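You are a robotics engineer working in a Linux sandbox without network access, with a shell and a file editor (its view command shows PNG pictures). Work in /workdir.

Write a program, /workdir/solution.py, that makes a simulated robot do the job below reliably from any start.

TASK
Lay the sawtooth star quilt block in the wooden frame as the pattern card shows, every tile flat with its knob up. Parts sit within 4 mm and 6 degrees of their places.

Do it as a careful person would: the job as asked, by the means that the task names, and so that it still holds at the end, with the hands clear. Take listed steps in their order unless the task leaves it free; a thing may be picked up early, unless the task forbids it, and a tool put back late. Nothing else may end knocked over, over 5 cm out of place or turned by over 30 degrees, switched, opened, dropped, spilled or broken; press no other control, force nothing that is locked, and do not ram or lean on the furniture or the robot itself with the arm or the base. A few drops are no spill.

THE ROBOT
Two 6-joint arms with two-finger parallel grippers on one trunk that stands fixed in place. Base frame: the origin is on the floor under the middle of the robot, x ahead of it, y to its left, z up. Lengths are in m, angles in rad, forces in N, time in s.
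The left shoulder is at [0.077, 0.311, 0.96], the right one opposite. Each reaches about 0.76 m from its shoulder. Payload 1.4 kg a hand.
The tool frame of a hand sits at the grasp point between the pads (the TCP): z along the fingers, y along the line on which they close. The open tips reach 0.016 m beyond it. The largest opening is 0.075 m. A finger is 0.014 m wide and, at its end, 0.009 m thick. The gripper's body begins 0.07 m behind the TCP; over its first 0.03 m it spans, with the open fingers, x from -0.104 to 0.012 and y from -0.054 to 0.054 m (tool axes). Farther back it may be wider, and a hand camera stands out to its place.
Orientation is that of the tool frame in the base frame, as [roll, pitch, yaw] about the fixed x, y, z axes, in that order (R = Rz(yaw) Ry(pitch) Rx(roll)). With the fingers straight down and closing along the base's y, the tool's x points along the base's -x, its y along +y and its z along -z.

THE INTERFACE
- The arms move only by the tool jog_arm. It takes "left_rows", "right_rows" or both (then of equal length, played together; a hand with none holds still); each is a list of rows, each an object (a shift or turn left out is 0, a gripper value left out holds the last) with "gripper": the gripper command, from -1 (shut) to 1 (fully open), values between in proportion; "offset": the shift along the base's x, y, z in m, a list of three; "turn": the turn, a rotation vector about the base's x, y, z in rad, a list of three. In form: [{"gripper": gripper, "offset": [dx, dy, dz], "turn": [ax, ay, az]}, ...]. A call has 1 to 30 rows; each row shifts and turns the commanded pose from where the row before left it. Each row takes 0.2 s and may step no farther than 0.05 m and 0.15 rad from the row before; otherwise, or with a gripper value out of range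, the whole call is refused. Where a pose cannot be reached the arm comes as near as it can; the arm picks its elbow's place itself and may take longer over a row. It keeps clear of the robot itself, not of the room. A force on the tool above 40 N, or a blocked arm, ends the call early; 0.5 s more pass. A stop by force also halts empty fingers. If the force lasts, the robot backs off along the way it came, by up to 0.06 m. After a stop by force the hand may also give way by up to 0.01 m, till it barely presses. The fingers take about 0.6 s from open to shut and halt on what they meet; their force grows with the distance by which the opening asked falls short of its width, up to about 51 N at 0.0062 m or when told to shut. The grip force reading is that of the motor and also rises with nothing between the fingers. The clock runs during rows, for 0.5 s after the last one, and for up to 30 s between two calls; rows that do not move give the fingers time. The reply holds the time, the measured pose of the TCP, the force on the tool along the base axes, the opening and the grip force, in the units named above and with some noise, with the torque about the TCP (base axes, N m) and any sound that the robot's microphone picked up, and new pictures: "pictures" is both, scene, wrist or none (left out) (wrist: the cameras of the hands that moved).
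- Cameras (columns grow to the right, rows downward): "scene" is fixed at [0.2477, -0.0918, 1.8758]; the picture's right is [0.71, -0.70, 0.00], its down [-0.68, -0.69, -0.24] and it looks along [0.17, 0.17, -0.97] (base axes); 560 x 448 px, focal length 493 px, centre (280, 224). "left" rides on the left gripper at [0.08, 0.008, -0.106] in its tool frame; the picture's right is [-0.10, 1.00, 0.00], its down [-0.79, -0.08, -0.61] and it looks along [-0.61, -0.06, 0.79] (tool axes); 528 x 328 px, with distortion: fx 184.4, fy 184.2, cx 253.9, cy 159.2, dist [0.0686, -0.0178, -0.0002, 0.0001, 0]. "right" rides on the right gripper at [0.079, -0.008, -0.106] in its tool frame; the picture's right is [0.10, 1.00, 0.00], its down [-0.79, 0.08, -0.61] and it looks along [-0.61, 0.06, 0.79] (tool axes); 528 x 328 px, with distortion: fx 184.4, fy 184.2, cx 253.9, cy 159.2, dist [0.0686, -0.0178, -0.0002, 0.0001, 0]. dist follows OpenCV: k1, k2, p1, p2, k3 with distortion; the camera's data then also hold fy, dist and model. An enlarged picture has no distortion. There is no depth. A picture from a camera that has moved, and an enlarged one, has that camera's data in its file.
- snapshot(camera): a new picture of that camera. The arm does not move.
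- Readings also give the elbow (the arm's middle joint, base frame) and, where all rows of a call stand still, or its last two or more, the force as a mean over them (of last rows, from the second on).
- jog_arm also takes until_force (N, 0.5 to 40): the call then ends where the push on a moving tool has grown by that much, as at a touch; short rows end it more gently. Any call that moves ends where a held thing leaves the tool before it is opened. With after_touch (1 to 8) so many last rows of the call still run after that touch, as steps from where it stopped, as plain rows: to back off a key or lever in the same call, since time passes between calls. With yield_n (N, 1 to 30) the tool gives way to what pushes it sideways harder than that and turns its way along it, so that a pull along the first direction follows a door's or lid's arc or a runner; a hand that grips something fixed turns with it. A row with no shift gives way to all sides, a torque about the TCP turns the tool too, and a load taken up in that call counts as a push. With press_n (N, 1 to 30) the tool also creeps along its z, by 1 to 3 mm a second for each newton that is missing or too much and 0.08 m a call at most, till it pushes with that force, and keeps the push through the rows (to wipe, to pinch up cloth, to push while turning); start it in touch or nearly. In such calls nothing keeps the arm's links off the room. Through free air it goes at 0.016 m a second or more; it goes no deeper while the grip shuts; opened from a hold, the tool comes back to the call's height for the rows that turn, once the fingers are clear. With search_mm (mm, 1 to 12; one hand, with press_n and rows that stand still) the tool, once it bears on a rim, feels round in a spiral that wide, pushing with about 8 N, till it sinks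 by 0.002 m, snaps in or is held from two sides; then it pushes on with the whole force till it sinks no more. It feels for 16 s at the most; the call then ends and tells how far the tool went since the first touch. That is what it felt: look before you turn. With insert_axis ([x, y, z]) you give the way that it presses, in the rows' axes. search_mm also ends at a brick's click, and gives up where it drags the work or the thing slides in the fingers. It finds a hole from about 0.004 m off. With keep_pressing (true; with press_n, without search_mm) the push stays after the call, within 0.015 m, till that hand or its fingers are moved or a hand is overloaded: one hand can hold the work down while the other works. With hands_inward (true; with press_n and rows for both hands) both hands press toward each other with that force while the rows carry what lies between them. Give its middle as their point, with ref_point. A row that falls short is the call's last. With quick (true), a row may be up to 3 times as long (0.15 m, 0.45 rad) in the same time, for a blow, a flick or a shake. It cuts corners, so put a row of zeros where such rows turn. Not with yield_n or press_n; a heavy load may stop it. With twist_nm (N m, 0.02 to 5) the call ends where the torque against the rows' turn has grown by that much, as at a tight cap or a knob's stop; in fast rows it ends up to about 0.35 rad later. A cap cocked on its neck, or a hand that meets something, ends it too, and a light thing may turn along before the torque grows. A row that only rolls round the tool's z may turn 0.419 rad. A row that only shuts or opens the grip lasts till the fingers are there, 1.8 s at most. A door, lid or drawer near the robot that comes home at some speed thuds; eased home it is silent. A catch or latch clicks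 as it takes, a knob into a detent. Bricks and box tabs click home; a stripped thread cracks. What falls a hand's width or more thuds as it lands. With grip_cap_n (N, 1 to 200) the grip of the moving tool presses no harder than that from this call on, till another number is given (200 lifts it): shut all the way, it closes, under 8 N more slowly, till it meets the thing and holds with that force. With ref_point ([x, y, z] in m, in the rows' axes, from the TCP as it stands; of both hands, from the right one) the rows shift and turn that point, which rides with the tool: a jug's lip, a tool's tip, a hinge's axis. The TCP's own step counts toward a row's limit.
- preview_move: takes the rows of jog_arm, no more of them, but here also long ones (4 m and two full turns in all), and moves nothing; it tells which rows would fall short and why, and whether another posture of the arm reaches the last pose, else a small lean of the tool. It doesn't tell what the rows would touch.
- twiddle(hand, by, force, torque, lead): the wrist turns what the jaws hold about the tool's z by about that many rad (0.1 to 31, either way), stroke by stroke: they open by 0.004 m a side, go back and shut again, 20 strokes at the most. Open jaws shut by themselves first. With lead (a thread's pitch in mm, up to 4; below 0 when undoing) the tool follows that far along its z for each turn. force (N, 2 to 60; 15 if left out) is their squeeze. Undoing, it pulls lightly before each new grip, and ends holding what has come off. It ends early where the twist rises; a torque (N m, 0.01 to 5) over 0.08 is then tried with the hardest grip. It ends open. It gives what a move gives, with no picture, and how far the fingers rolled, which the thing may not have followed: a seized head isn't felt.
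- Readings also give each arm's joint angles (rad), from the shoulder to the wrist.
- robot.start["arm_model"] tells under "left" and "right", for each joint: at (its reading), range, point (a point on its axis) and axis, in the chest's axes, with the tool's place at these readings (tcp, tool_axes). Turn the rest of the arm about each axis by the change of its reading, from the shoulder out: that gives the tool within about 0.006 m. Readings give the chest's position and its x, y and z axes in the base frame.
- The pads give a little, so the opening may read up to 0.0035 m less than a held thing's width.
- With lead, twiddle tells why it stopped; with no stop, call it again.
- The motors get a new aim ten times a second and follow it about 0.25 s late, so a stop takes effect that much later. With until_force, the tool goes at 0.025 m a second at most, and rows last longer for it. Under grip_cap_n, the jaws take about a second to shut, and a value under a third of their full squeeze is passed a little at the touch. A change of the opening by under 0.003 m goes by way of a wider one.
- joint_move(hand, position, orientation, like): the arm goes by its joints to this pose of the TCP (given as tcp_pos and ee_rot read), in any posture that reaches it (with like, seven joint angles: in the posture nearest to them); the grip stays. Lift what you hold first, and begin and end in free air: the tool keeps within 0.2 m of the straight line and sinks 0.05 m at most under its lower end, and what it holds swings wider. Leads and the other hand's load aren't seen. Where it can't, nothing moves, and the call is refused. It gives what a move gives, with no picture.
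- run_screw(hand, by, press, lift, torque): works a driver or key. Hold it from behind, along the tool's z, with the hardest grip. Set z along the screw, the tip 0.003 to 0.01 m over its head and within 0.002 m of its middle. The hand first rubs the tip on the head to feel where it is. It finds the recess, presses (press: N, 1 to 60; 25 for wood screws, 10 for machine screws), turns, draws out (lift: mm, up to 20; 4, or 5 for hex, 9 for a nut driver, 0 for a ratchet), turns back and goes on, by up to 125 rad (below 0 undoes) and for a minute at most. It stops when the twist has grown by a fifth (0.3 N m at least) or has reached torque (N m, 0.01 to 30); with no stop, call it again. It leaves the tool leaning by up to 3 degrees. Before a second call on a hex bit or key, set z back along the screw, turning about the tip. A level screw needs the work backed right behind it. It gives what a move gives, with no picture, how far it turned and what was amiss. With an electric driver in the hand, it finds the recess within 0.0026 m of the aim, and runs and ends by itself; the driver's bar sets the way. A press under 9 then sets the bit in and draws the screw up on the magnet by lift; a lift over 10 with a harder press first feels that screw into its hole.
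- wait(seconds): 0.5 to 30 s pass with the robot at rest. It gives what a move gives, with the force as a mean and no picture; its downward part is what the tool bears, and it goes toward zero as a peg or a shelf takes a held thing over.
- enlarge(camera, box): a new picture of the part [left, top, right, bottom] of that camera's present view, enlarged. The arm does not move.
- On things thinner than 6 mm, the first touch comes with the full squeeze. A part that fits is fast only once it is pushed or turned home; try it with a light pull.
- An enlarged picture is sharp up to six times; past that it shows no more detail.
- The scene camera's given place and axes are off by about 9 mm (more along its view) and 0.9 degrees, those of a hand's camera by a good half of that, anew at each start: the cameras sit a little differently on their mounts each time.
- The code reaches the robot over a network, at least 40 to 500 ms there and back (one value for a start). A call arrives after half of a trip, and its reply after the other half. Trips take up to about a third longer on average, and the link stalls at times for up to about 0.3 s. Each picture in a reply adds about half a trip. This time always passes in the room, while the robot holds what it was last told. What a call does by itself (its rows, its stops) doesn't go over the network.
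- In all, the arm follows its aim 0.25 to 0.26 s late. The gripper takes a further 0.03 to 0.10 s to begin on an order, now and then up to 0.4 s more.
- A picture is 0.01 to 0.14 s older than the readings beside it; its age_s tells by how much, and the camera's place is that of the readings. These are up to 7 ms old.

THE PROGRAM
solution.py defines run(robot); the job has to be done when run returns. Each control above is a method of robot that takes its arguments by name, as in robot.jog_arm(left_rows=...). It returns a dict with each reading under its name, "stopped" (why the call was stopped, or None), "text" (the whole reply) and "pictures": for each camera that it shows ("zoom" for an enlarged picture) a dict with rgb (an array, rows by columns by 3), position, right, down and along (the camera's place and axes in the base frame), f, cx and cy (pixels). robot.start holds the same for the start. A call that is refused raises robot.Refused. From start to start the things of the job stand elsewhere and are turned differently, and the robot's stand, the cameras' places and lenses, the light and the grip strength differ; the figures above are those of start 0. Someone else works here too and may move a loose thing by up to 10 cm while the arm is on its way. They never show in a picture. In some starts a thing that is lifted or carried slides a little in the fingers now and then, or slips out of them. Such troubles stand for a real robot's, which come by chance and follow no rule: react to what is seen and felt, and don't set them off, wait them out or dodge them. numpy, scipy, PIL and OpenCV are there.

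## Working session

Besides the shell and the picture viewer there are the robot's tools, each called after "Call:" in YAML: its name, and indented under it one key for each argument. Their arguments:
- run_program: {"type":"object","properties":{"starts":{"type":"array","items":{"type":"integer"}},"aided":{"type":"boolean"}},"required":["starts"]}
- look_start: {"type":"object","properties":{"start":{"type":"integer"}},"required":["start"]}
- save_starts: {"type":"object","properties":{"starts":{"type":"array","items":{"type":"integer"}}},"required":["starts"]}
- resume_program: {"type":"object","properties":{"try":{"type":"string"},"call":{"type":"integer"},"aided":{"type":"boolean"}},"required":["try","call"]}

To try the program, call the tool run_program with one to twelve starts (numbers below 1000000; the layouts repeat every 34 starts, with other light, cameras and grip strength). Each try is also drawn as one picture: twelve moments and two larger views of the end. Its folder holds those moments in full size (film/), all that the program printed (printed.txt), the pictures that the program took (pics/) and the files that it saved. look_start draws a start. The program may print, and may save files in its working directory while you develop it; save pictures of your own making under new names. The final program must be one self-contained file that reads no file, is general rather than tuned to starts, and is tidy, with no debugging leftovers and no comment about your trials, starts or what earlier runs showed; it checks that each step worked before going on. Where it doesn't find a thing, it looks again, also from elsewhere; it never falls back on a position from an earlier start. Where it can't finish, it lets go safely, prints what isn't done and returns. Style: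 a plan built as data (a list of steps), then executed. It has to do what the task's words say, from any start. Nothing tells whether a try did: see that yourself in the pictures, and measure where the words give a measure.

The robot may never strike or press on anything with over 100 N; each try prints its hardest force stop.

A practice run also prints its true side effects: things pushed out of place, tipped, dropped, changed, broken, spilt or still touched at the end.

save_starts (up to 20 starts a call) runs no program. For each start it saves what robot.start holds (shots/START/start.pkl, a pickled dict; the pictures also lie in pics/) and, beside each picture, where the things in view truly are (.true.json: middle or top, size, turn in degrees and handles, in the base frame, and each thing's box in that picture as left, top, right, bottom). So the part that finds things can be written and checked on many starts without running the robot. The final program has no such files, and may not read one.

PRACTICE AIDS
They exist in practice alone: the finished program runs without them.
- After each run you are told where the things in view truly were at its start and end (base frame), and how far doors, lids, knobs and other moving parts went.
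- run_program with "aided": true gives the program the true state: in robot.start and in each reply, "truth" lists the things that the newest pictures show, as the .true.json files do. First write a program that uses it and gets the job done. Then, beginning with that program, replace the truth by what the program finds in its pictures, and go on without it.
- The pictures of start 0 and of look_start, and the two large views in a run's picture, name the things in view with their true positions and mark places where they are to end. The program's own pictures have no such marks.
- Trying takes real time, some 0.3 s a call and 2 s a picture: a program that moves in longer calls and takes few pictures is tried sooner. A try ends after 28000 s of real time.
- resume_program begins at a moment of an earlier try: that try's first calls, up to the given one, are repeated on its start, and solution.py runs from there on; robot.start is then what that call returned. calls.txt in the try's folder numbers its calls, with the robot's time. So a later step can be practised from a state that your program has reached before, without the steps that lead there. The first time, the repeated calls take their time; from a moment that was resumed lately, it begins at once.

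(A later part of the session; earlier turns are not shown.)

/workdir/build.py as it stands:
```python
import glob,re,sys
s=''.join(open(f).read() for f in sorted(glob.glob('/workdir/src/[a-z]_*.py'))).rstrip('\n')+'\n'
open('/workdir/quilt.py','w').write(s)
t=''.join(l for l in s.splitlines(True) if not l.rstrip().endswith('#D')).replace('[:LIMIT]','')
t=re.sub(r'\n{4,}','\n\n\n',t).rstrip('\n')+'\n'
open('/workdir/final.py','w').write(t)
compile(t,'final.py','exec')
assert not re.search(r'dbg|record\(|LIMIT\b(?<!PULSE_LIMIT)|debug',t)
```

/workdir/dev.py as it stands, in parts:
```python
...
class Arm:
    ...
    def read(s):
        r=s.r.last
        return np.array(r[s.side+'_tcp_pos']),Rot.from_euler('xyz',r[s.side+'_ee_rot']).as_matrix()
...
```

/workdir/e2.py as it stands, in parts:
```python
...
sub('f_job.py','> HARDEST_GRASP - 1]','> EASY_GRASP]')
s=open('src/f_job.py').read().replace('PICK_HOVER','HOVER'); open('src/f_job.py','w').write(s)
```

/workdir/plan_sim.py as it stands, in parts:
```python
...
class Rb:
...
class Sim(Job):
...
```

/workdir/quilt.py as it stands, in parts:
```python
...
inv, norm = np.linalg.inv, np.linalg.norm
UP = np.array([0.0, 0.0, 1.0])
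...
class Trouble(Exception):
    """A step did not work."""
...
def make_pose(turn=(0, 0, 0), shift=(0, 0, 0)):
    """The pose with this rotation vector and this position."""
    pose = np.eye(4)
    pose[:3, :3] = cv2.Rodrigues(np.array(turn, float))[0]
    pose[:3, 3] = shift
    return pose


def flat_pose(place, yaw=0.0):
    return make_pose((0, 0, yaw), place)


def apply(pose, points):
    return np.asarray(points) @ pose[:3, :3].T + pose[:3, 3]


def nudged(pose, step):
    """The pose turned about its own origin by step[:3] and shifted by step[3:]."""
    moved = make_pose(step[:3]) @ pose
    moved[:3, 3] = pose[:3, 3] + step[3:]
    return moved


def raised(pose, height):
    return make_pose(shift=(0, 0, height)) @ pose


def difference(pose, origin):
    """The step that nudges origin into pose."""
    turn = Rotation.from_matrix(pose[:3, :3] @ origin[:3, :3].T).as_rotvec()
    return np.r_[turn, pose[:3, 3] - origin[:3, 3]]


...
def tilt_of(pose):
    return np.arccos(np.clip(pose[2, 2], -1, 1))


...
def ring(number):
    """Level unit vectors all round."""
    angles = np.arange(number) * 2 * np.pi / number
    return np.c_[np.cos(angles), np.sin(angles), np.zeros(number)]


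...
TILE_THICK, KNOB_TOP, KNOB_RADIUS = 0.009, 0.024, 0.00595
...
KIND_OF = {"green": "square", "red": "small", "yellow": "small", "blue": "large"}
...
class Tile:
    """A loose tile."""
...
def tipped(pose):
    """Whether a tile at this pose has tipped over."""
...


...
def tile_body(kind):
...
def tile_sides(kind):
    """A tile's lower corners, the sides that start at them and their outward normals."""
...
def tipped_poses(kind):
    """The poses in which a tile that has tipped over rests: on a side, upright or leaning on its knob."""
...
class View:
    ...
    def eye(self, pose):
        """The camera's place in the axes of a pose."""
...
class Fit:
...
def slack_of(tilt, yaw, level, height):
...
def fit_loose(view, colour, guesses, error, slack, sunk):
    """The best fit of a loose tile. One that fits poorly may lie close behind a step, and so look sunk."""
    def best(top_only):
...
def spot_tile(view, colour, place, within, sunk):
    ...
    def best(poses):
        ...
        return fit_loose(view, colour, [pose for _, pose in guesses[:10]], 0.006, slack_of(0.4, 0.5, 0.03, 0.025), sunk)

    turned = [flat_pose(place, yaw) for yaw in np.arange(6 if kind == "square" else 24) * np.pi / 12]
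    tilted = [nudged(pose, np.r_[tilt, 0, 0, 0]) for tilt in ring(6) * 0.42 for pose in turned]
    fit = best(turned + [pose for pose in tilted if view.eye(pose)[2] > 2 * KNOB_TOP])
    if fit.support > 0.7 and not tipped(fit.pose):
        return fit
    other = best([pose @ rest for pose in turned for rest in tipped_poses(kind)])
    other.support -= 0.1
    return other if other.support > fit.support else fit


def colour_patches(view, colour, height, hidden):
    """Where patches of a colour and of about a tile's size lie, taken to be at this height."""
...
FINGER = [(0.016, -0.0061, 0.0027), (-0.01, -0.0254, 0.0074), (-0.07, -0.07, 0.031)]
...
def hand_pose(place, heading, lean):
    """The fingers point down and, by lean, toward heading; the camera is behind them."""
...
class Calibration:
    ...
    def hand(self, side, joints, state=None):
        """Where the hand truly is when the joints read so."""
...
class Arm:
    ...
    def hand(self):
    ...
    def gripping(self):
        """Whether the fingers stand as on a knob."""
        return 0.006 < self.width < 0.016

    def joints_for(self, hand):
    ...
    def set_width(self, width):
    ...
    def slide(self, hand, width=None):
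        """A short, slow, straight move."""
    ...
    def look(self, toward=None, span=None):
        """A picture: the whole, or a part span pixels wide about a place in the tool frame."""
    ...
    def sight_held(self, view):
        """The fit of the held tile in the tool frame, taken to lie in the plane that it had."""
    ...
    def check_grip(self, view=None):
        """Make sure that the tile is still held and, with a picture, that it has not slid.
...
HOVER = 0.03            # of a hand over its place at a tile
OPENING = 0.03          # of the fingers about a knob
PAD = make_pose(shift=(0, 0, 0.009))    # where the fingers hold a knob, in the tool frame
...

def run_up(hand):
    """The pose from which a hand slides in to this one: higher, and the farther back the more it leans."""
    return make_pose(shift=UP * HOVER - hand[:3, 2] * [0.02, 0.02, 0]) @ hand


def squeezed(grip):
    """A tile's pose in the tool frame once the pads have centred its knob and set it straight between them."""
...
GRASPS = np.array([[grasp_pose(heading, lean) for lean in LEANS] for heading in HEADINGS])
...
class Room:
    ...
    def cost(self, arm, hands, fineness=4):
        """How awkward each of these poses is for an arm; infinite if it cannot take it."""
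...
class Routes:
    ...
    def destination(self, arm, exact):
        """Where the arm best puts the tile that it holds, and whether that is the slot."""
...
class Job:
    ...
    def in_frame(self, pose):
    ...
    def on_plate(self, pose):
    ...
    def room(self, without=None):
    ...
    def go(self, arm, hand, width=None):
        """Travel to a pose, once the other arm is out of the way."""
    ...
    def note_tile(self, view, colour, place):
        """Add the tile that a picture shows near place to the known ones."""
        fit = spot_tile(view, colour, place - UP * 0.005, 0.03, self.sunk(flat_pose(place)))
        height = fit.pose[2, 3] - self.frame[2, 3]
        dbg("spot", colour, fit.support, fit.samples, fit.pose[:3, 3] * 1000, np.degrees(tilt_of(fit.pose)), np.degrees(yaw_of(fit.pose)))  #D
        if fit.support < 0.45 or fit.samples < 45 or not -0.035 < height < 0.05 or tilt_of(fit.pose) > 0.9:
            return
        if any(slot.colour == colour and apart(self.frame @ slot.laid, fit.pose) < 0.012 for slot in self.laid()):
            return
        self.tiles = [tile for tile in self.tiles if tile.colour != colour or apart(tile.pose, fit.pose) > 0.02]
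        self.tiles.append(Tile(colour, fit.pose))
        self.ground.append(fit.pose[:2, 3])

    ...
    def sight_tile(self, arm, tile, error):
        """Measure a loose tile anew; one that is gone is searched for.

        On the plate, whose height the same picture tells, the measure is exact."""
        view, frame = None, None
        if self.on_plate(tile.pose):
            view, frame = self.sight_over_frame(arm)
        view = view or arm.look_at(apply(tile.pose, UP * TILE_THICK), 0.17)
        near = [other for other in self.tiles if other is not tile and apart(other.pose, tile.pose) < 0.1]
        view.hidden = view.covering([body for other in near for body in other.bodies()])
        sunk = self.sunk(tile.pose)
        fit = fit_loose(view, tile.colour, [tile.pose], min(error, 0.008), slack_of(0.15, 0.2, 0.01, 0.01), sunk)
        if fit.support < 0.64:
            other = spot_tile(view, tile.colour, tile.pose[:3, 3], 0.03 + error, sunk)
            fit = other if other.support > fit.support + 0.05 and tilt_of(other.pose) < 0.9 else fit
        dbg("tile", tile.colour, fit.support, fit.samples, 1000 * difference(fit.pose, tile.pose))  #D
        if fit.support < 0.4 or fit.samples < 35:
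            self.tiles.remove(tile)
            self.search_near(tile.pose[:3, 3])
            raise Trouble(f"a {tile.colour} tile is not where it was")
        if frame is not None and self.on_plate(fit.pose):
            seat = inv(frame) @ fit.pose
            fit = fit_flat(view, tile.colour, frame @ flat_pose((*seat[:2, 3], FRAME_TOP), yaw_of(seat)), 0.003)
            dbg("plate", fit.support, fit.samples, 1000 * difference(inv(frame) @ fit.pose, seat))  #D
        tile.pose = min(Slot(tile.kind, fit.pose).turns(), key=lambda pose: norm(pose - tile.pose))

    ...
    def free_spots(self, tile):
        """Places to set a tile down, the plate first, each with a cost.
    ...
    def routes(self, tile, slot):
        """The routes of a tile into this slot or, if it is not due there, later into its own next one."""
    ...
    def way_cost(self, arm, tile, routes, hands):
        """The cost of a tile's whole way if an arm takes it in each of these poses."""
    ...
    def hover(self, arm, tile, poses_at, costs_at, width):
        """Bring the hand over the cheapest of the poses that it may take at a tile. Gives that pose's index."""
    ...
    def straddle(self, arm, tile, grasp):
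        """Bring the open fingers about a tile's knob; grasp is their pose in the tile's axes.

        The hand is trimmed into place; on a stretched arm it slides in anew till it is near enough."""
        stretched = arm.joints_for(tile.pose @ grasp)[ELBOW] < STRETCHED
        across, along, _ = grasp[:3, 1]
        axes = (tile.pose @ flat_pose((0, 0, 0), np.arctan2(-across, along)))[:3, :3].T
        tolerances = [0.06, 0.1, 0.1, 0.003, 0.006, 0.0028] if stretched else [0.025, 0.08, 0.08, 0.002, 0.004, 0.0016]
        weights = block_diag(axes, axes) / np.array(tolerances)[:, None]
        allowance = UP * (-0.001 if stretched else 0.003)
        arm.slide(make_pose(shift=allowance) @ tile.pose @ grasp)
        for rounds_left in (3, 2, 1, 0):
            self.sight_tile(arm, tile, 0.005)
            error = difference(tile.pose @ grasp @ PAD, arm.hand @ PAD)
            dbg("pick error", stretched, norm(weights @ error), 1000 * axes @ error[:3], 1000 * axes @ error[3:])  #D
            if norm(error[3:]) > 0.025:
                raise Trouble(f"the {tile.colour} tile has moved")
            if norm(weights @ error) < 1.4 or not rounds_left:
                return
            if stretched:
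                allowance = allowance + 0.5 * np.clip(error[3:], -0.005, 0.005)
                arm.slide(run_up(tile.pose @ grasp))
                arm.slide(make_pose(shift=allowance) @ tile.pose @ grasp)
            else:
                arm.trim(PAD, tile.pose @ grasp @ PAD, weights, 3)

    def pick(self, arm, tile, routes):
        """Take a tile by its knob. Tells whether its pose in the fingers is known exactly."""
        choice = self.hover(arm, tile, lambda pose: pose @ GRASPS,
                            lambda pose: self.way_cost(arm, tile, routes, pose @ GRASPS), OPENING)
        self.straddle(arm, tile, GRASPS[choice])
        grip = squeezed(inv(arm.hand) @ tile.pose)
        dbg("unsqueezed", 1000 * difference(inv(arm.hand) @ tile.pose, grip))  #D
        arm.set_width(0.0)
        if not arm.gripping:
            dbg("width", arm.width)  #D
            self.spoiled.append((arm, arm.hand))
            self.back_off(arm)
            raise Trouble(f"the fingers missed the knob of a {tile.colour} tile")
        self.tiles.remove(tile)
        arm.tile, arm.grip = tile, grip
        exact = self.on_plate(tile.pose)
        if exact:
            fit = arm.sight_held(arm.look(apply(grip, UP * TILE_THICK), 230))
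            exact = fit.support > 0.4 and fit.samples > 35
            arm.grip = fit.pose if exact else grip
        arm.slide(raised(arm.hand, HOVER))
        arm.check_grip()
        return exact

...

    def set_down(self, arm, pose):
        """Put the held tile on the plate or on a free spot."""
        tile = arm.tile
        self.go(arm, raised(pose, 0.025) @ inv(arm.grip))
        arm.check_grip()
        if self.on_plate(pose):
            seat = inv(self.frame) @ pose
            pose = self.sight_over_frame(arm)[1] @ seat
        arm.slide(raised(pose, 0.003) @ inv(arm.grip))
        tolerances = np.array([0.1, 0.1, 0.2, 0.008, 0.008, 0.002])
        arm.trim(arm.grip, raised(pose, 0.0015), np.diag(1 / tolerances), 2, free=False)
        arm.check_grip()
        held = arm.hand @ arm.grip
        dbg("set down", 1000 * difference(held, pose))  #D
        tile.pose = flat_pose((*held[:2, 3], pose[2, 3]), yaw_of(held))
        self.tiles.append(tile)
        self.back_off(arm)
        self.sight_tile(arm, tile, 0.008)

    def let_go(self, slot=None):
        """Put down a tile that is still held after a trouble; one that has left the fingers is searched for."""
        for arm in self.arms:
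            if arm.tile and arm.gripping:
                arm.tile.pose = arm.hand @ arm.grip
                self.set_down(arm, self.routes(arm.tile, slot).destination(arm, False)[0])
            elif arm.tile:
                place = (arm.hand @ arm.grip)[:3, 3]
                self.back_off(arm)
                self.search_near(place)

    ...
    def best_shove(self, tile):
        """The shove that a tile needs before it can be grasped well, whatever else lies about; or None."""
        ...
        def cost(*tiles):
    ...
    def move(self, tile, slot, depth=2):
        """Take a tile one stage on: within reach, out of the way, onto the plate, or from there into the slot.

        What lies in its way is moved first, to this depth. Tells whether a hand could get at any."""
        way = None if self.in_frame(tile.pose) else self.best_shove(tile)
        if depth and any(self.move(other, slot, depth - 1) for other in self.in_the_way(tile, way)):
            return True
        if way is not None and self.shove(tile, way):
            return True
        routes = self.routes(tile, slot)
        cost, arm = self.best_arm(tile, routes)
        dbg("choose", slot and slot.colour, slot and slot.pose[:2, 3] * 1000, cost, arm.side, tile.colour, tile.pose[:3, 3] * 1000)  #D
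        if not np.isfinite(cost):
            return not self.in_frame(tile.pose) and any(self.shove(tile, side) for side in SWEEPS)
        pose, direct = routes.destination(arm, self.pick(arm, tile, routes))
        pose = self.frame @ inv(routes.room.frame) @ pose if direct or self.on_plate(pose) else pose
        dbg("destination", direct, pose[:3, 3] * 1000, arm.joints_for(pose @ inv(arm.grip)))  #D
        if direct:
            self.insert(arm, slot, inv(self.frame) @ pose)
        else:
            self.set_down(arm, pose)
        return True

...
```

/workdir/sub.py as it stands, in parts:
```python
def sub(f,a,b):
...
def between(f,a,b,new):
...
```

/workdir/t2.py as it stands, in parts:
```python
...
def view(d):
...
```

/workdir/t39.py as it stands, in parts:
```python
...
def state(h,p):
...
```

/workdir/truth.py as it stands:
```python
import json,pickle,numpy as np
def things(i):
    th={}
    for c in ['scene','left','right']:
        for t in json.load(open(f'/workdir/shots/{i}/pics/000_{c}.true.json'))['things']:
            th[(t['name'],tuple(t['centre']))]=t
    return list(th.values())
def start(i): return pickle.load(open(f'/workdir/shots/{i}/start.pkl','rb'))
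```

View /workdir/v/a.png

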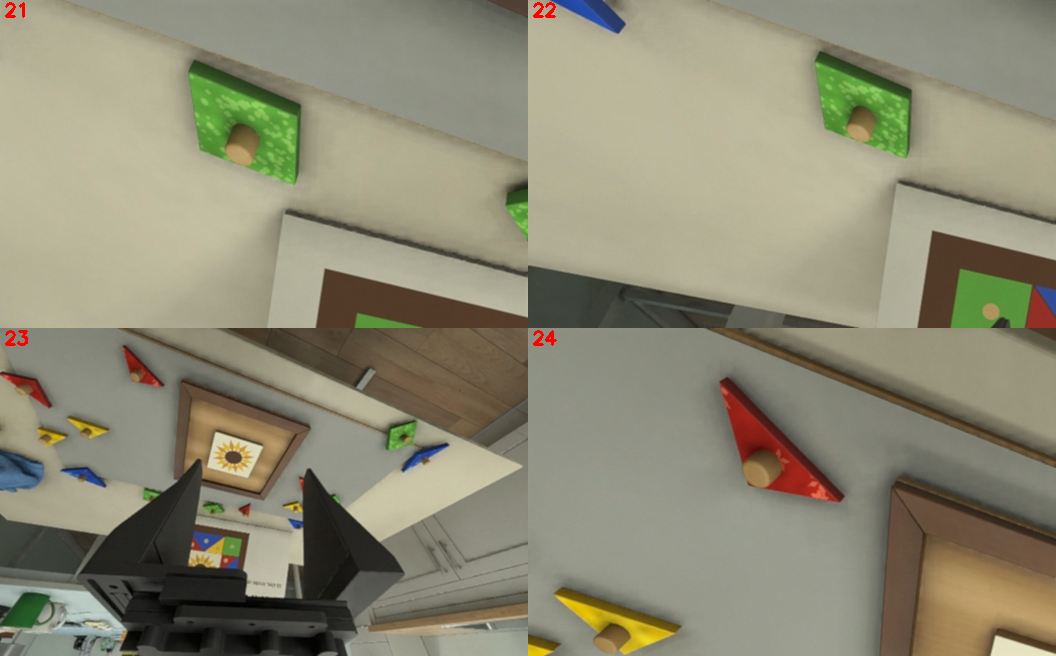

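```bash
cd /workdir && cat > p1.py <<'E'
from sub import *
J='src/f_job.py'; R='src/e_routes.py'; A='src/d_arm.py'; V='src/c_vision.py'
sub(V,'''    other.support -= 0.1
    return other if other.support > fit.support else fit


def colour_patches''','''    other.support -= 0.1
    return other if other.support > max(fit.support, 0.54) else fit


def colour_patches''')
sub(J,''' or not -0.035 < height < 0.05 or tilt_of(fit.pose) > 0.9:''',''' or not -0.035 < height < 0.05:''')
sub(J,'''fit = other if other.support > fit.support + 0.05 and tilt_of(other.pose) < 0.9 else fit''','''fit = other if other.support > fit.support + 0.05 else fit''')
sub(A,'''        """Whether the fingers stand as on a knob."""
        return 0.006 < self.width < 0.016
''','''        """Whether the fingers stand as on a knob or on a tile's faces."""
        return 0.004 < self.width < 0.016

    @property
    def pinching(self):
        """Whether a tile is held by its faces."""
        return self.tile is not None and abs(self.grip[1, 2]) > 0.7
''')
sub(R,'''def run_up(hand):''','''def pinches(kind):
    """The hand's poses in a tile's axes with the pads on its two faces, the tips just short of the knob."""
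    corners, _, outs = tile_sides(kind)
    poses = [hand_pose(UP * TILE_THICK / 2, heading, np.pi / 2)
             @ make_pose((0, 0, roll), -UP * (FINGER[0][0] + KNOB_RADIUS + 0.003))
             for heading in HEADINGS for roll in (np.pi / 2, -np.pi / 2)]
    return np.array([pose for pose in poses if ((apply(pose, PAD[:3, 3]) - corners) * outs).sum(1).max() < 0])


def aslant(kind, grip):
    """The pose in which a pinched tile stands on its far edge, so that it falls flat when let go."""
    pose = make_pose(np.cross(UP, grip[2, :3]) * 0.7)
    return raised(pose, 0.003 - apply(pose, tile_body(kind))[:, 2].min())


def run_up(hand):''')
sub(J,'''        """Bring the open fingers about a tile's knob; grasp is their pose in the tile's axes.''','''        """Bring the open fingers about a tile; grasp is their pose in the tile's axes.''')
between(J,'    def pick(self, arm, tile, routes):','    def set_down(self, arm, pose):','''    def take(self, arm, tile, grasps, costs_at):
        """Shut the fingers on a tile, in the cheapest of these grasps."""
        self.straddle(arm, tile, grasps[self.hover(arm, tile, lambda pose: pose @ grasps, costs_at, OPENING)])
        grip = inv(arm.hand) @ tile.pose
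        arm.set_width(0.0)
        dbg("width", arm.width)  #D
        if not arm.gripping:
            self.spoiled.append((arm, arm.hand))
            self.back_off(arm)
            raise Trouble(f"the fingers missed a {tile.colour} tile")
        self.tiles.remove(tile)
        arm.tile, arm.grip = tile, grip

    def pick(self, arm, tile, routes):
        """Take a tile by its knob. Tells whether its pose in the fingers is known exactly."""
        self.take(arm, tile, GRASPS, lambda pose: self.way_cost(arm, tile, routes, pose @ GRASPS))
        dbg("unsqueezed", 1000 * difference(arm.grip, squeezed(arm.grip)))  #D
        arm.grip = squeezed(arm.grip)
        exact = self.on_plate(tile.pose)
        if exact:
            fit = arm.sight_held(arm.look(apply(arm.grip, UP * TILE_THICK), 230))
            exact = fit.support > 0.4 and fit.samples > 35
            arm.grip = fit.pose if exact else arm.grip
        arm.slide(raised(arm.hand, HOVER))
        arm.check_grip()
        return exact

    def set_upright(self, tile):
        """Pinch a tile that has tipped over and put it down with its knob up. Tells whether an arm could."""
        grasps = pinches(tile.kind)
        costs = {arm: self.room(tile).cost(arm, tile.pose @ grasps).min() for arm in self.arms}
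        arm = min(costs, key=costs.get)
        dbg("upright", tile.colour, 1000 * tile.pose[:3, 3], tile.pose[:3, 2], arm.side, costs[arm])  #D
        if not np.isfinite(costs[arm]):
            return False
        self.take(arm, tile, grasps, lambda pose: self.room(tile).cost(arm, pose @ grasps))
        arm.slide(raised(arm.hand, HOVER))
        self.let_go()
        return True

    def back_off(self, arm):
        """Open the fingers and lift them off the knob, or draw them out from under a pinched tile."""
        away = -arm.hand[:3, 2] if arm.pinching else UP
        arm.set_width(OPENING * (0.7 if arm.pinching else 1))
        arm.tile = arm.grip = None
        arm.slide(make_pose(shift=away * (HOVER + 0.005)) @ arm.hand)

    def resting_place(self, arm, slot):
        """Where a held tile that cannot go into a slot is best set down."""
        if not arm.pinching:
            return self.routes(arm.tile, slot).destination(arm, False)[0]
        spots = self.free_spots(arm.tile)[1:]
        poses = np.array([[flat_pose(place, yaw) for yaw in HEADINGS] for place, _ in spots])
        poses = poses @ aslant(arm.tile.kind, arm.grip)
        costs = self.room().cost(arm, poses @ inv(arm.grip)) + [[extra] for _, extra in spots]
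        dbg("aslant", costs.min(), 1000 * poses.reshape(-1, 4, 4)[costs.argmin()][:3, 3])  #D
        if not np.isfinite(costs.min()):
            raise Trouble("there is nowhere to put the tile")
        return poses.reshape(-1, 4, 4)[costs.argmin()]

''')
sub(J,'''self.set_down(arm, self.routes(arm.tile, slot).destination(arm, False)[0])''','''self.set_down(arm, self.resting_place(arm, slot))''')
sub(J,'''        """Put down a tile that is still held after a trouble; one that has left the fingers is searched for."""''','''        """Put down a tile that is still held; one that has left the fingers is searched for."""''')
sub(J,'''        way = None if self.in_frame(tile.pose) else self.best_shove(tile)
''','''        if tipped(tile.pose) and self.set_upright(tile):
            return True
        way = None if self.in_frame(tile.pose) else self.best_shove(tile)
''')
sub(J,'''"""Take a tile one stage on: within reach, out of the way, onto the plate, or from there into the slot.''','''"""Take a tile one stage on: knob up, within reach, out of the way, onto the plate, or into the slot.''')
E
cat sub.py; python3 p1.py && python3 build.py && sed -n '/def take/,/def set_down/p' quilt.py | tail -20; cat plan_sim.py | head -70
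```

```text
def sub(f,a,b):
    f='/workdir/src/'+f; s=open(f).read(); assert s.count(a)==1,(f,a,s.count(a)); open(f,'w').write(s.replace(a,b))
def between(f,a,b,new):
    f='/workdir/src/'+f; s=open(f).read(); assert s.count(a)==1,(f,a,s.count(a)); i=s.index(a); j=s.index(b,i+1); open(f,'w').write(s[:i]+new+s[j:])
# offline planning check on the true layouts: ideal picks and placements
import quilt as Q, sys, time
from quilt import *
from truth import things,start
Q.dbg=lambda *a:None; Q.print=lambda *a:None
class Rb:
    def __init__(s,i): s.start=start(i)
rng=np.random.default_rng(0)
class Sim(Job):
    def survey(self,l=None): raise Trouble('survey')
    def pick(self,arm,tile,routes):
        hands=tile.pose@GRASPS; costs=self.way_cost(arm,tile,routes,hands)
        if not np.isfinite(costs.min()): raise Trouble('cannot get at %s %s'%(tile.colour,tile.pose[:3,3].round(3)))
        hand=hands.reshape(-1,4,4)[costs.argmin()]
        c=self.room(tile).cost(arm,hand[None])[0]
        q2=arm.joints_for(hand)[2]; self.log.append('%s%s%.0f/%.1f%s'%('P' if self.on_plate(tile.pose) else 'T',arm.side[0],np.degrees(np.pi-tilt_of(hand)),c,'*%.2f'%q2 if q2<.85 else '')); self.worst=max(self.worst,c)
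        self.tiles.remove(tile); arm.tile=tile; arm.grip=squeezed(inv(nudged(hand,rng.normal(size=6)*[.015,.015,.03,.001,.001,.001]))@tile.pose); self.working=arm
        return self.on_plate(tile.pose)
    def set_down(self,arm,pose):
        c=self.room().cost(arm,(pose@inv(arm.grip))[None])[0]
        self.log[-1]+='>%s%.1f'%('P' if self.on_plate(pose) else 'T',c); self.worst=max(self.worst,c)
        arm.tile.pose=nudged(pose,rng.normal(size=6)*[0,0,.03,.002,.002,0]); self.tiles.append(arm.tile); arm.tile=arm.grip=None
    def insert(self,arm,slot,goal):
        c=self.room().slot_cost(arm,(self.frame@goal@inv(arm.grip))[None])[0]
        hand=self.frame@goal@inv(arm.grip); q2=arm.joints_for(hand)[2]; self.minq=min(getattr(self,'minq',9),q2); self.maxlean=max(getattr(self,'maxlean',0),np.degrees(np.pi-tilt_of(hand))); self.log[-1]+='>S%.1f |'%c; self.worstslot=max(self.worstslot,c)
        slot.laid=make_pose(shift=slot.snug/2)@goal; arm.tile=arm.grip=None
    def look_over(self,*a,**k): return None
    def shove(self,tile,way):
        costs=self.room(tile).shove_costs(self.arms,tile.pose,way)
        arm=min(costs,key=costs.get)
        if not np.isfinite(costs[arm]): self.log.append('NO%d(%.0f %.0f)'%(way,*tile.pose[:2,3]*1000,)); return False
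        H=shoves(arm,tile.pose,way); c=self.room(tile).shove_cost(arm,tile.pose,way); v,l=np.unravel_index(c.argmin(),c.shape); h=H[:,v,l]
        was=tile.pose[:3,3].copy()
        d=(0.7 if way else .9)*difference(h[2],h[1])*[0,0,0,1,1,0]
        if way: d=d/.7*1.05; rr=lambda p:norm((p-ROOTS[arm.side])[:2]); p=was+d[3:]; d[3:5]-=(rr(p)-rr(was)+.002)*(p-ROOTS[arm.side])[:2]/rr(p)
        new=nudged(tile.pose,d)
        lim=self.mat[0]+.18+.02
        if abs(new[1,3]-self.mat[1])<.35 and was[0]>=lim-.003 and new[0,3]<lim:
            if way: new[0,3]=lim
            else: new=nudged(tile.pose,d*max(was[0]-lim,0)/-d[3])
        tile.caught=apart(new,tile.pose)<.0045
        tile.pose=new
        self.log.append('W%s%+d %.0f/%.1f(%.0f %.0f)'%(arm.side[0],way,np.degrees(SHOVE_LEANS[l]),c.min(),*was[:2]*1000))
        return True
def sim(i):
    job=Sim(Rb(i)); job.log=[]; job.worst=job.worstslot=0; T=things(i); F=[t for t in T if 'frame' in t['name']][0]
    job.calibration.state[48:52]=(*F['centre'][:2],0.748,(np.radians(F['yaw'])+np.pi/4)%(np.pi/2)-np.pi/4)
    import os; job.calibration.state[3],job.calibration.state[27]=map(float,os.environ.get('P','0,0').split(','))
    for s,c in zip(job.slots,['green']*4+['red']*4+['yellow']*4+['blue']*4): s.colour=c
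    for t in T:
        if 'tile' in t['name']:
            c={'sq':'green','sm':'red','la':'blue'}[t['name'][:2]]
            if c=='red' and job.missing('red')<=job.missing('yellow'): c='yellow'
            job.tiles.append(Tile(c,flat_pose((*t['centre'][:2],t['centre'][2]-0.012),np.radians(t['yaw'])))); job.ground.append(t['centre'][:2])
    for c in KIND_OF:
        while job.missing(c)>0:
            sp=job.free_spots(Tile(c,None)); job.tiles.append(Tile(c,flat_pose(sp[rng.integers(1,len(sp))][0],rng.uniform(0,6))))
    t0=time.time(); job.mat=F['centre']
    job.gather(); job.log.append('G%d'%sum(l[0]!='N' for l in job.log))
    for s in job.slots: job.lay(s)
    print(i,F['centre'][:2],'moves',sum(s.moves for s in job.slots),'left',sum(s.laid is None for s in job.slots),'worst %.1f slot %.1f q2 %.2f lean %.0f'%(job.worst,job.worstslot,job.minq,job.maxlean),'%.0fs'%(time.time()-t0)," ".join(list(dict.fromkeys(l for l in job.log if l[0] in "WNG" or "*" in l))[:44]),flush=True)
    return job
if __name__=='__main__':
    for i in map(int,sys.argv[1:]):
        job=sim(i)
        if len(sys.argv)==2: print(" ".join(job.log)[:1500])Traceback (most recent call last):
  File "/workdir/p1.py", line 3, in <module>
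    sub(V,'''    other.support -= 0.1
    ~~~^^^^^^^^^^^^^^^^^^^^^^^^^^^^^^
        return other if other.support > fit.support else fit
        ^^^^^^^^^^^^^^^^^^^^^^^^^^^^^^^^^^^^^^^^^^^^^^^^^^^^
    ...<5 lines>...
    
    
    def colour_patches''')
    ^^^^^^^^^^^^^^^^^^^^^^
  File "/workdir/sub.py", line 2, in sub
    f='/workdir/src/'+f; s=open(f).read(); assert s.count(a)==1,(f,a,s.count(a)); open(f,'w').write(s.replace(a,b))
                           ~~~~^^^
FileNotFoundError: [Errno 2] No such file or directory: '/workdir/src/src/c_vision.py'
```

```bash
cd /workdir && python3 - <<'E'
s=open('p1.py').read().replace("'src/","'")
i=s.index("sub(V,"); j=s.index("sub(J,")
s=s[:i]+'''between(V,"        return fit_loose(view, colour, [pose for _, pose in guesses[:10]]","def colour_patches",\'\'\'        fit = fit_loose(view, colour, [pose for _, pose in guesses[:10]], 0.006, slack_of(0.4, 0.5, 0.03, 0.025), sunk)
        fit.support -= 0.18 * tipped(fit.pose)
        return fit

    turned = [flat_pose(place, yaw) for yaw in np.arange(6 if kind == "square" else 24) * np.pi / 12]
    tilted = [nudged(pose, np.r_[tilt, 0, 0, 0]) for tilt in ring(6) * 0.42 for pose in turned]
    upright = best(turned + [pose for pose in tilted if view.eye(pose)[2] > 2 * KNOB_TOP])
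    if upright.support > 0.7:
        return upright
    fallen = best([pose @ rest for pose in turned for rest in tipped_poses(kind)])
    return fallen if fallen.support > upright.support else upright


\'\'\')
'''+s[j:]
open('p1.py','w').write(s)
E
python3 p1.py && python3 build.py && OMP_NUM_THREADS=1 python3 t75.py && cat > t77.py <<'E'
from plan_sim import *
np.set_printoptions(precision=2,suppress=True,linewidth=200)
job=Sim(Rb(0)); job.log=[]; T=things(0)
job.calibration.state[48:52]=(0.47,-0.05,0.748,0.1)
job.ground=[(0.3,-0.4),(0.3,0.4),(0.65,0.4),(0.65,-0.4)]
for colour in ('red','green','blue'):
    kind=KIND_OF[colour]; G=pinches(kind); print(kind,len(G))
    for place in [(0.305,0.073,0.74),(0.45,0.25,0.748),(0.62,-0.2,0.748),(0.3,-0.35,0.74)]:
        row=[]
        for rest in tipped_poses(kind)[:4]:
            cs=[]
            for yaw in np.arange(8)*np.pi/4:
                t=Tile(colour,flat_pose(place,yaw)@rest); job.tiles=[t]
                costs={arm: job.room(t).cost(arm,t.pose@G) for arm in job.arms}
                arm=min(costs,key=lambda a:costs[a].min()); c=costs[arm].min(); c2=np.inf
                if np.isfinite(c):
                    job.tiles=[]; arm.tile=t; arm.grip=inv(G[costs[arm].argmin()]); assert arm.pinching
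                    p=job.resting_place(arm,None); c2=job.room().cost(arm,(p@inv(arm.grip))[None])[0]; arm.tile=None
                cs.append('%.1f/%.1f'%(c,c2))
            print('  ',place[:2],'%.0f'%np.degrees(tilt_of(rest)),' '.join(cs))
print(aslant('small',inv(pinches('small')[0]))@pinches('small')[0])
E
OMP_NUM_THREADS=1 python3 t77.py
```

```text
31 0.53 115 [327.12  92.96 767.82] tilt 118 [-0.88  0.09 -0.47]
730 0.57 116 [339.61  70.63 755.27] tilt 119 [-0.87  0.05 -0.49]
740 0.42 126 [300.71  67.   806.86] tilt 108 [-0.95  0.08 -0.3 ]
741 0.53 136 [312.34  98.49 772.81] tilt 117 [-0.89  0.09 -0.45]
762 0.56 133 [327.88  62.39 744.1 ] tilt 121 [-0.86  0.03 -0.52]
803 0.54 136 [312.71  98.89 771.83] tilt 117 [-0.89  0.09 -0.45]
small 18
   (0.305, 0.073) 90 0.0/1.2 0.1/1.2 0.0/1.2 0.0/1.2 0.0/1.2 0.1/1.2 0.0/1.2 0.0/1.2
   (0.305, 0.073) 114 0.4/1.2 0.4/1.2 0.4/1.2 0.4/1.2 0.4/1.2 0.6/1.2 0.4/1.2 1.8/1.2
   (0.305, 0.073) 90 0.0/1.2 0.0/1.2 0.1/1.2 0.0/1.2 0.0/1.2 0.0/1.2 0.1/1.2 0.0/1.2
   (0.305, 0.073) 114 0.4/1.2 0.4/1.2 1.8/1.2 0.4/1.2 1.8/1.2 0.4/1.2 0.4/1.2 0.4/1.2
   (0.45, 0.25) 90 0.0/1.2 0.0/1.2 0.1/1.2 0.0/1.2 0.0/1.2 0.0/1.2 0.1/1.2 0.0/1.2
   (0.45, 0.25) 114 0.4/1.2 0.6/1.2 inf/inf 1.1/1.2 0.4/1.2 0.4/1.2 0.4/1.2 0.4/1.2
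   (0.45, 0.25) 90 0.0/1.2 0.0/1.2 0.0/1.2 0.1/1.2 0.0/1.2 0.0/1.2 0.0/1.2 0.1/1.2
   (0.45, 0.25) 114 1.1/1.2 0.4/1.2 0.4/1.2 0.4/1.2 0.4/1.2 0.4/1.2 inf/inf inf/inf
   (0.62, -0.2) 90 0.4/1.2 0.8/1.2 inf/inf inf/inf inf/inf inf/inf inf/inf 1.6/1.2
   (0.62, -0.2) 114 0.7/1.2 2.6/1.2 inf/inf inf/inf inf/inf inf/inf 0.4/1.2 0.4/1.2
   (0.62, -0.2) 90 inf/inf inf/inf inf/inf inf/inf inf/inf inf/inf inf/inf inf/inf
   (0.62, -0.2) 114 inf/inf inf/inf inf/inf 0.4/1.2 1.1/1.2 inf/inf inf/inf inf/inf
   (0.3, -0.35) 90 0.0/1.2 0.0/1.2 0.1/1.2 0.0/1.2 0.0/1.2 0.0/1.2 0.1/1.2 0.0/1.2
   (0.3, -0.35) 114 0.4/1.2 0.4/1.2 0.4/1.2 0.4/1.2 0.4/1.2 0.6/1.2 1.0/1.2 2.0/1.2
   (0.3, -0.35) 90 0.0/1.2 0.0/1.2 0.0/1.2 0.1/1.2 0.0/1.2 0.0/1.2 0.0/1.2 0.1/1.2
   (0.3, -0.35) 114 0.4/1.2 0.4/1.2 2.1/1.2 1.0/1.2 2.0/1.2 0.4/1.2 0.4/1.2 0.4/1.2
square 48
   (0.305, 0.073) 90 0.0/1.2 0.1/1.2 0.0/1.2 0.0/1.2 0.0/1.2 0.1/1.2 0.0/1.2 0.0/1.2
   (0.305, 0.073) 137 1.3/1.2 1.6/1.2 1.9/1.2 1.4/1.2 1.3/1.2 inf/inf inf/inf inf/inf
   (0.305, 0.073) 90 0.0/1.2 0.0/1.2 0.0/1.2 0.1/1.2 0.0/1.2 0.0/1.2 0.0/1.2 0.1/1.2
   (0.305, 0.073) 137 1.9/1.2 1.4/1.2 1.3/1.2 inf/inf inf/inf inf/inf 1.3/1.2 1.6/1.2
   (0.45, 0.25) 90 0.0/1.2 0.0/1.2 0.1/1.2 0.0/1.2 0.0/1.2 0.0/1.2 0.1/1.2 0.0/1.2
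   (0.45, 0.25) 137 1.3/1.2 3.3/1.2 inf/inf 2.0/1.2 1.3/1.2 1.2/1.2 1.1/1.2 1.1/1.2
   (0.45, 0.25) 90 0.1/1.2 0.0/1.2 0.0/1.2 0.0/1.2 0.1/1.2 0.0/1.2 0.0/1.2 0.0/1.2
   (0.45, 0.25) 137 inf/inf 2.0/1.2 1.3/1.2 1.2/1.2 1.1/1.2 1.1/1.2 1.3/1.2 3.3/1.2
   (0.62, -0.2) 90 0.5/1.2 0.9/1.2 inf/inf 1.5/1.2 0.5/1.2 0.7/1.2 inf/inf 1.4/1.2
   (0.62, -0.2) 137 1.6/1.2 inf/inf inf/inf inf/inf inf/inf 1.3/1.2 1.1/1.2 1.2/1.2
   (0.62, -0.2) 90 inf/inf 1.5/1.2 0.5/1.2 0.7/1.2 inf/inf 1.4/1.2 0.5/1.2 0.9/1.2
   (0.62, -0.2) 137 inf/inf inf/inf inf/inf 1.3/1.2 1.1/1.2 1.2/1.2 1.6/1.2 inf/inf
   (0.3, -0.35) 90 0.0/1.2 0.0/1.2 0.1/1.2 0.0/1.2 0.0/1.2 0.0/1.2 0.1/1.2 0.0/1.2
   (0.3, -0.35) 137 1.3/1.2 1.5/1.2 1.6/1.2 1.3/1.2 1.3/1.2 inf/inf inf/inf inf/inf
   (0.3, -0.35) 90 0.1/1.2 0.0/1.2 0.0/1.2 0.0/1.2 0.1/1.2 0.0/1.2 0.0/1.2 0.0/1.2
   (0.3, -0.35) 137 1.6/1.2 1.3/1.2 1.3/1.2 inf/inf inf/inf inf/inf 1.3/1.2 1.5/1.2
large 48
   (0.305, 0.073) 90 0.0/1.2 0.1/1.2 0.0/1.2 0.0/1.2 0.0/1.2 0.1/1.2 0.0/1.2 0.0/1.2
   (0.305, 0.073) 129 0.9/1.2 1.0/1.2 1.2/1.2 0.9/1.2 0.9/1.2 2.6/1.2 2.3/1.2 2.5/1.2
   (0.305, 0.073) 90 0.0/1.2 0.0/1.2 0.1/1.2 0.0/1.2 0.0/1.2 0.0/1.2 0.1/1.2 0.0/1.2
   (0.305, 0.073) 129 0.9/1.2 0.9/1.2 2.6/1.2 2.3/1.2 2.5/1.2 0.9/1.2 1.0/1.2 1.2/1.2
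   (0.45, 0.25) 90 0.0/1.2 0.0/1.2 0.1/1.2 0.0/1.2 0.0/1.2 0.0/1.2 0.1/1.2 0.0/1.2
   (0.45, 0.25) 129 1.1/1.2 2.3/1.2 inf/inf 1.4/1.2 1.0/1.2 0.9/1.2 0.8/1.2 0.9/1.2
   (0.45, 0.25) 90 0.0/1.2 0.0/1.2 0.0/1.2 0.1/1.2 0.0/1.2 0.0/1.2 0.0/1.2 0.1/1.2
   (0.45, 0.25) 129 1.4/1.2 1.0/1.2 0.9/1.2 0.8/1.2 0.9/1.2 1.1/1.2 2.3/1.2 inf/inf
   (0.62, -0.2) 90 0.5/1.2 0.8/1.2 inf/inf 1.7/1.2 0.5/1.2 0.7/1.2 inf/inf 1.5/1.2
   (0.62, -0.2) 129 1.2/1.2 inf/inf inf/inf inf/inf 3.1/1.2 0.9/1.2 0.8/1.2 0.9/1.2
   (0.62, -0.2) 90 1.7/1.2 0.5/1.2 0.7/1.2 inf/inf 1.5/1.2 0.5/1.2 0.8/1.2 inf/inf
   (0.62, -0.2) 129 inf/inf 3.1/1.2 0.9/1.2 0.8/1.2 0.9/1.2 1.2/1.2 inf/inf inf/inf
   (0.3, -0.35) 90 0.0/1.2 0.0/1.2 0.1/1.2 0.0/1.2 0.0/1.2 0.0/1.2 0.1/1.2 0.0/1.2
   (0.3, -0.35) 129 0.9/1.2 0.9/1.2 0.9/1.2 0.9/1.2 0.9/1.2 3.1/1.2 3.1/1.2 3.0/1.2
   (0.3, -0.35) 90 0.0/1.2 0.0/1.2 0.0/1.2 0.1/1.2 0.0/1.2 0.0/1.2 0.0/1.2 0.1/1.2
   (0.3, -0.35) 129 0.9/1.2 0.9/1.2 3.1/1.2 3.1/1.2 3.0/1.2 0.9/1.2 0.9/1.2 0.9/1.2
[[-0.71  0.46  0.54 -0.01]
 [ 0.71  0.46  0.54 -0.01]
 [-0.    0.76 -0.64  0.03]
 [ 0.    0.    0.    1.  ]]
```

```bash
cd /workdir && cp quilt.py solution.py && cp -r src src_ctx11a
```

```text
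(no output)
```

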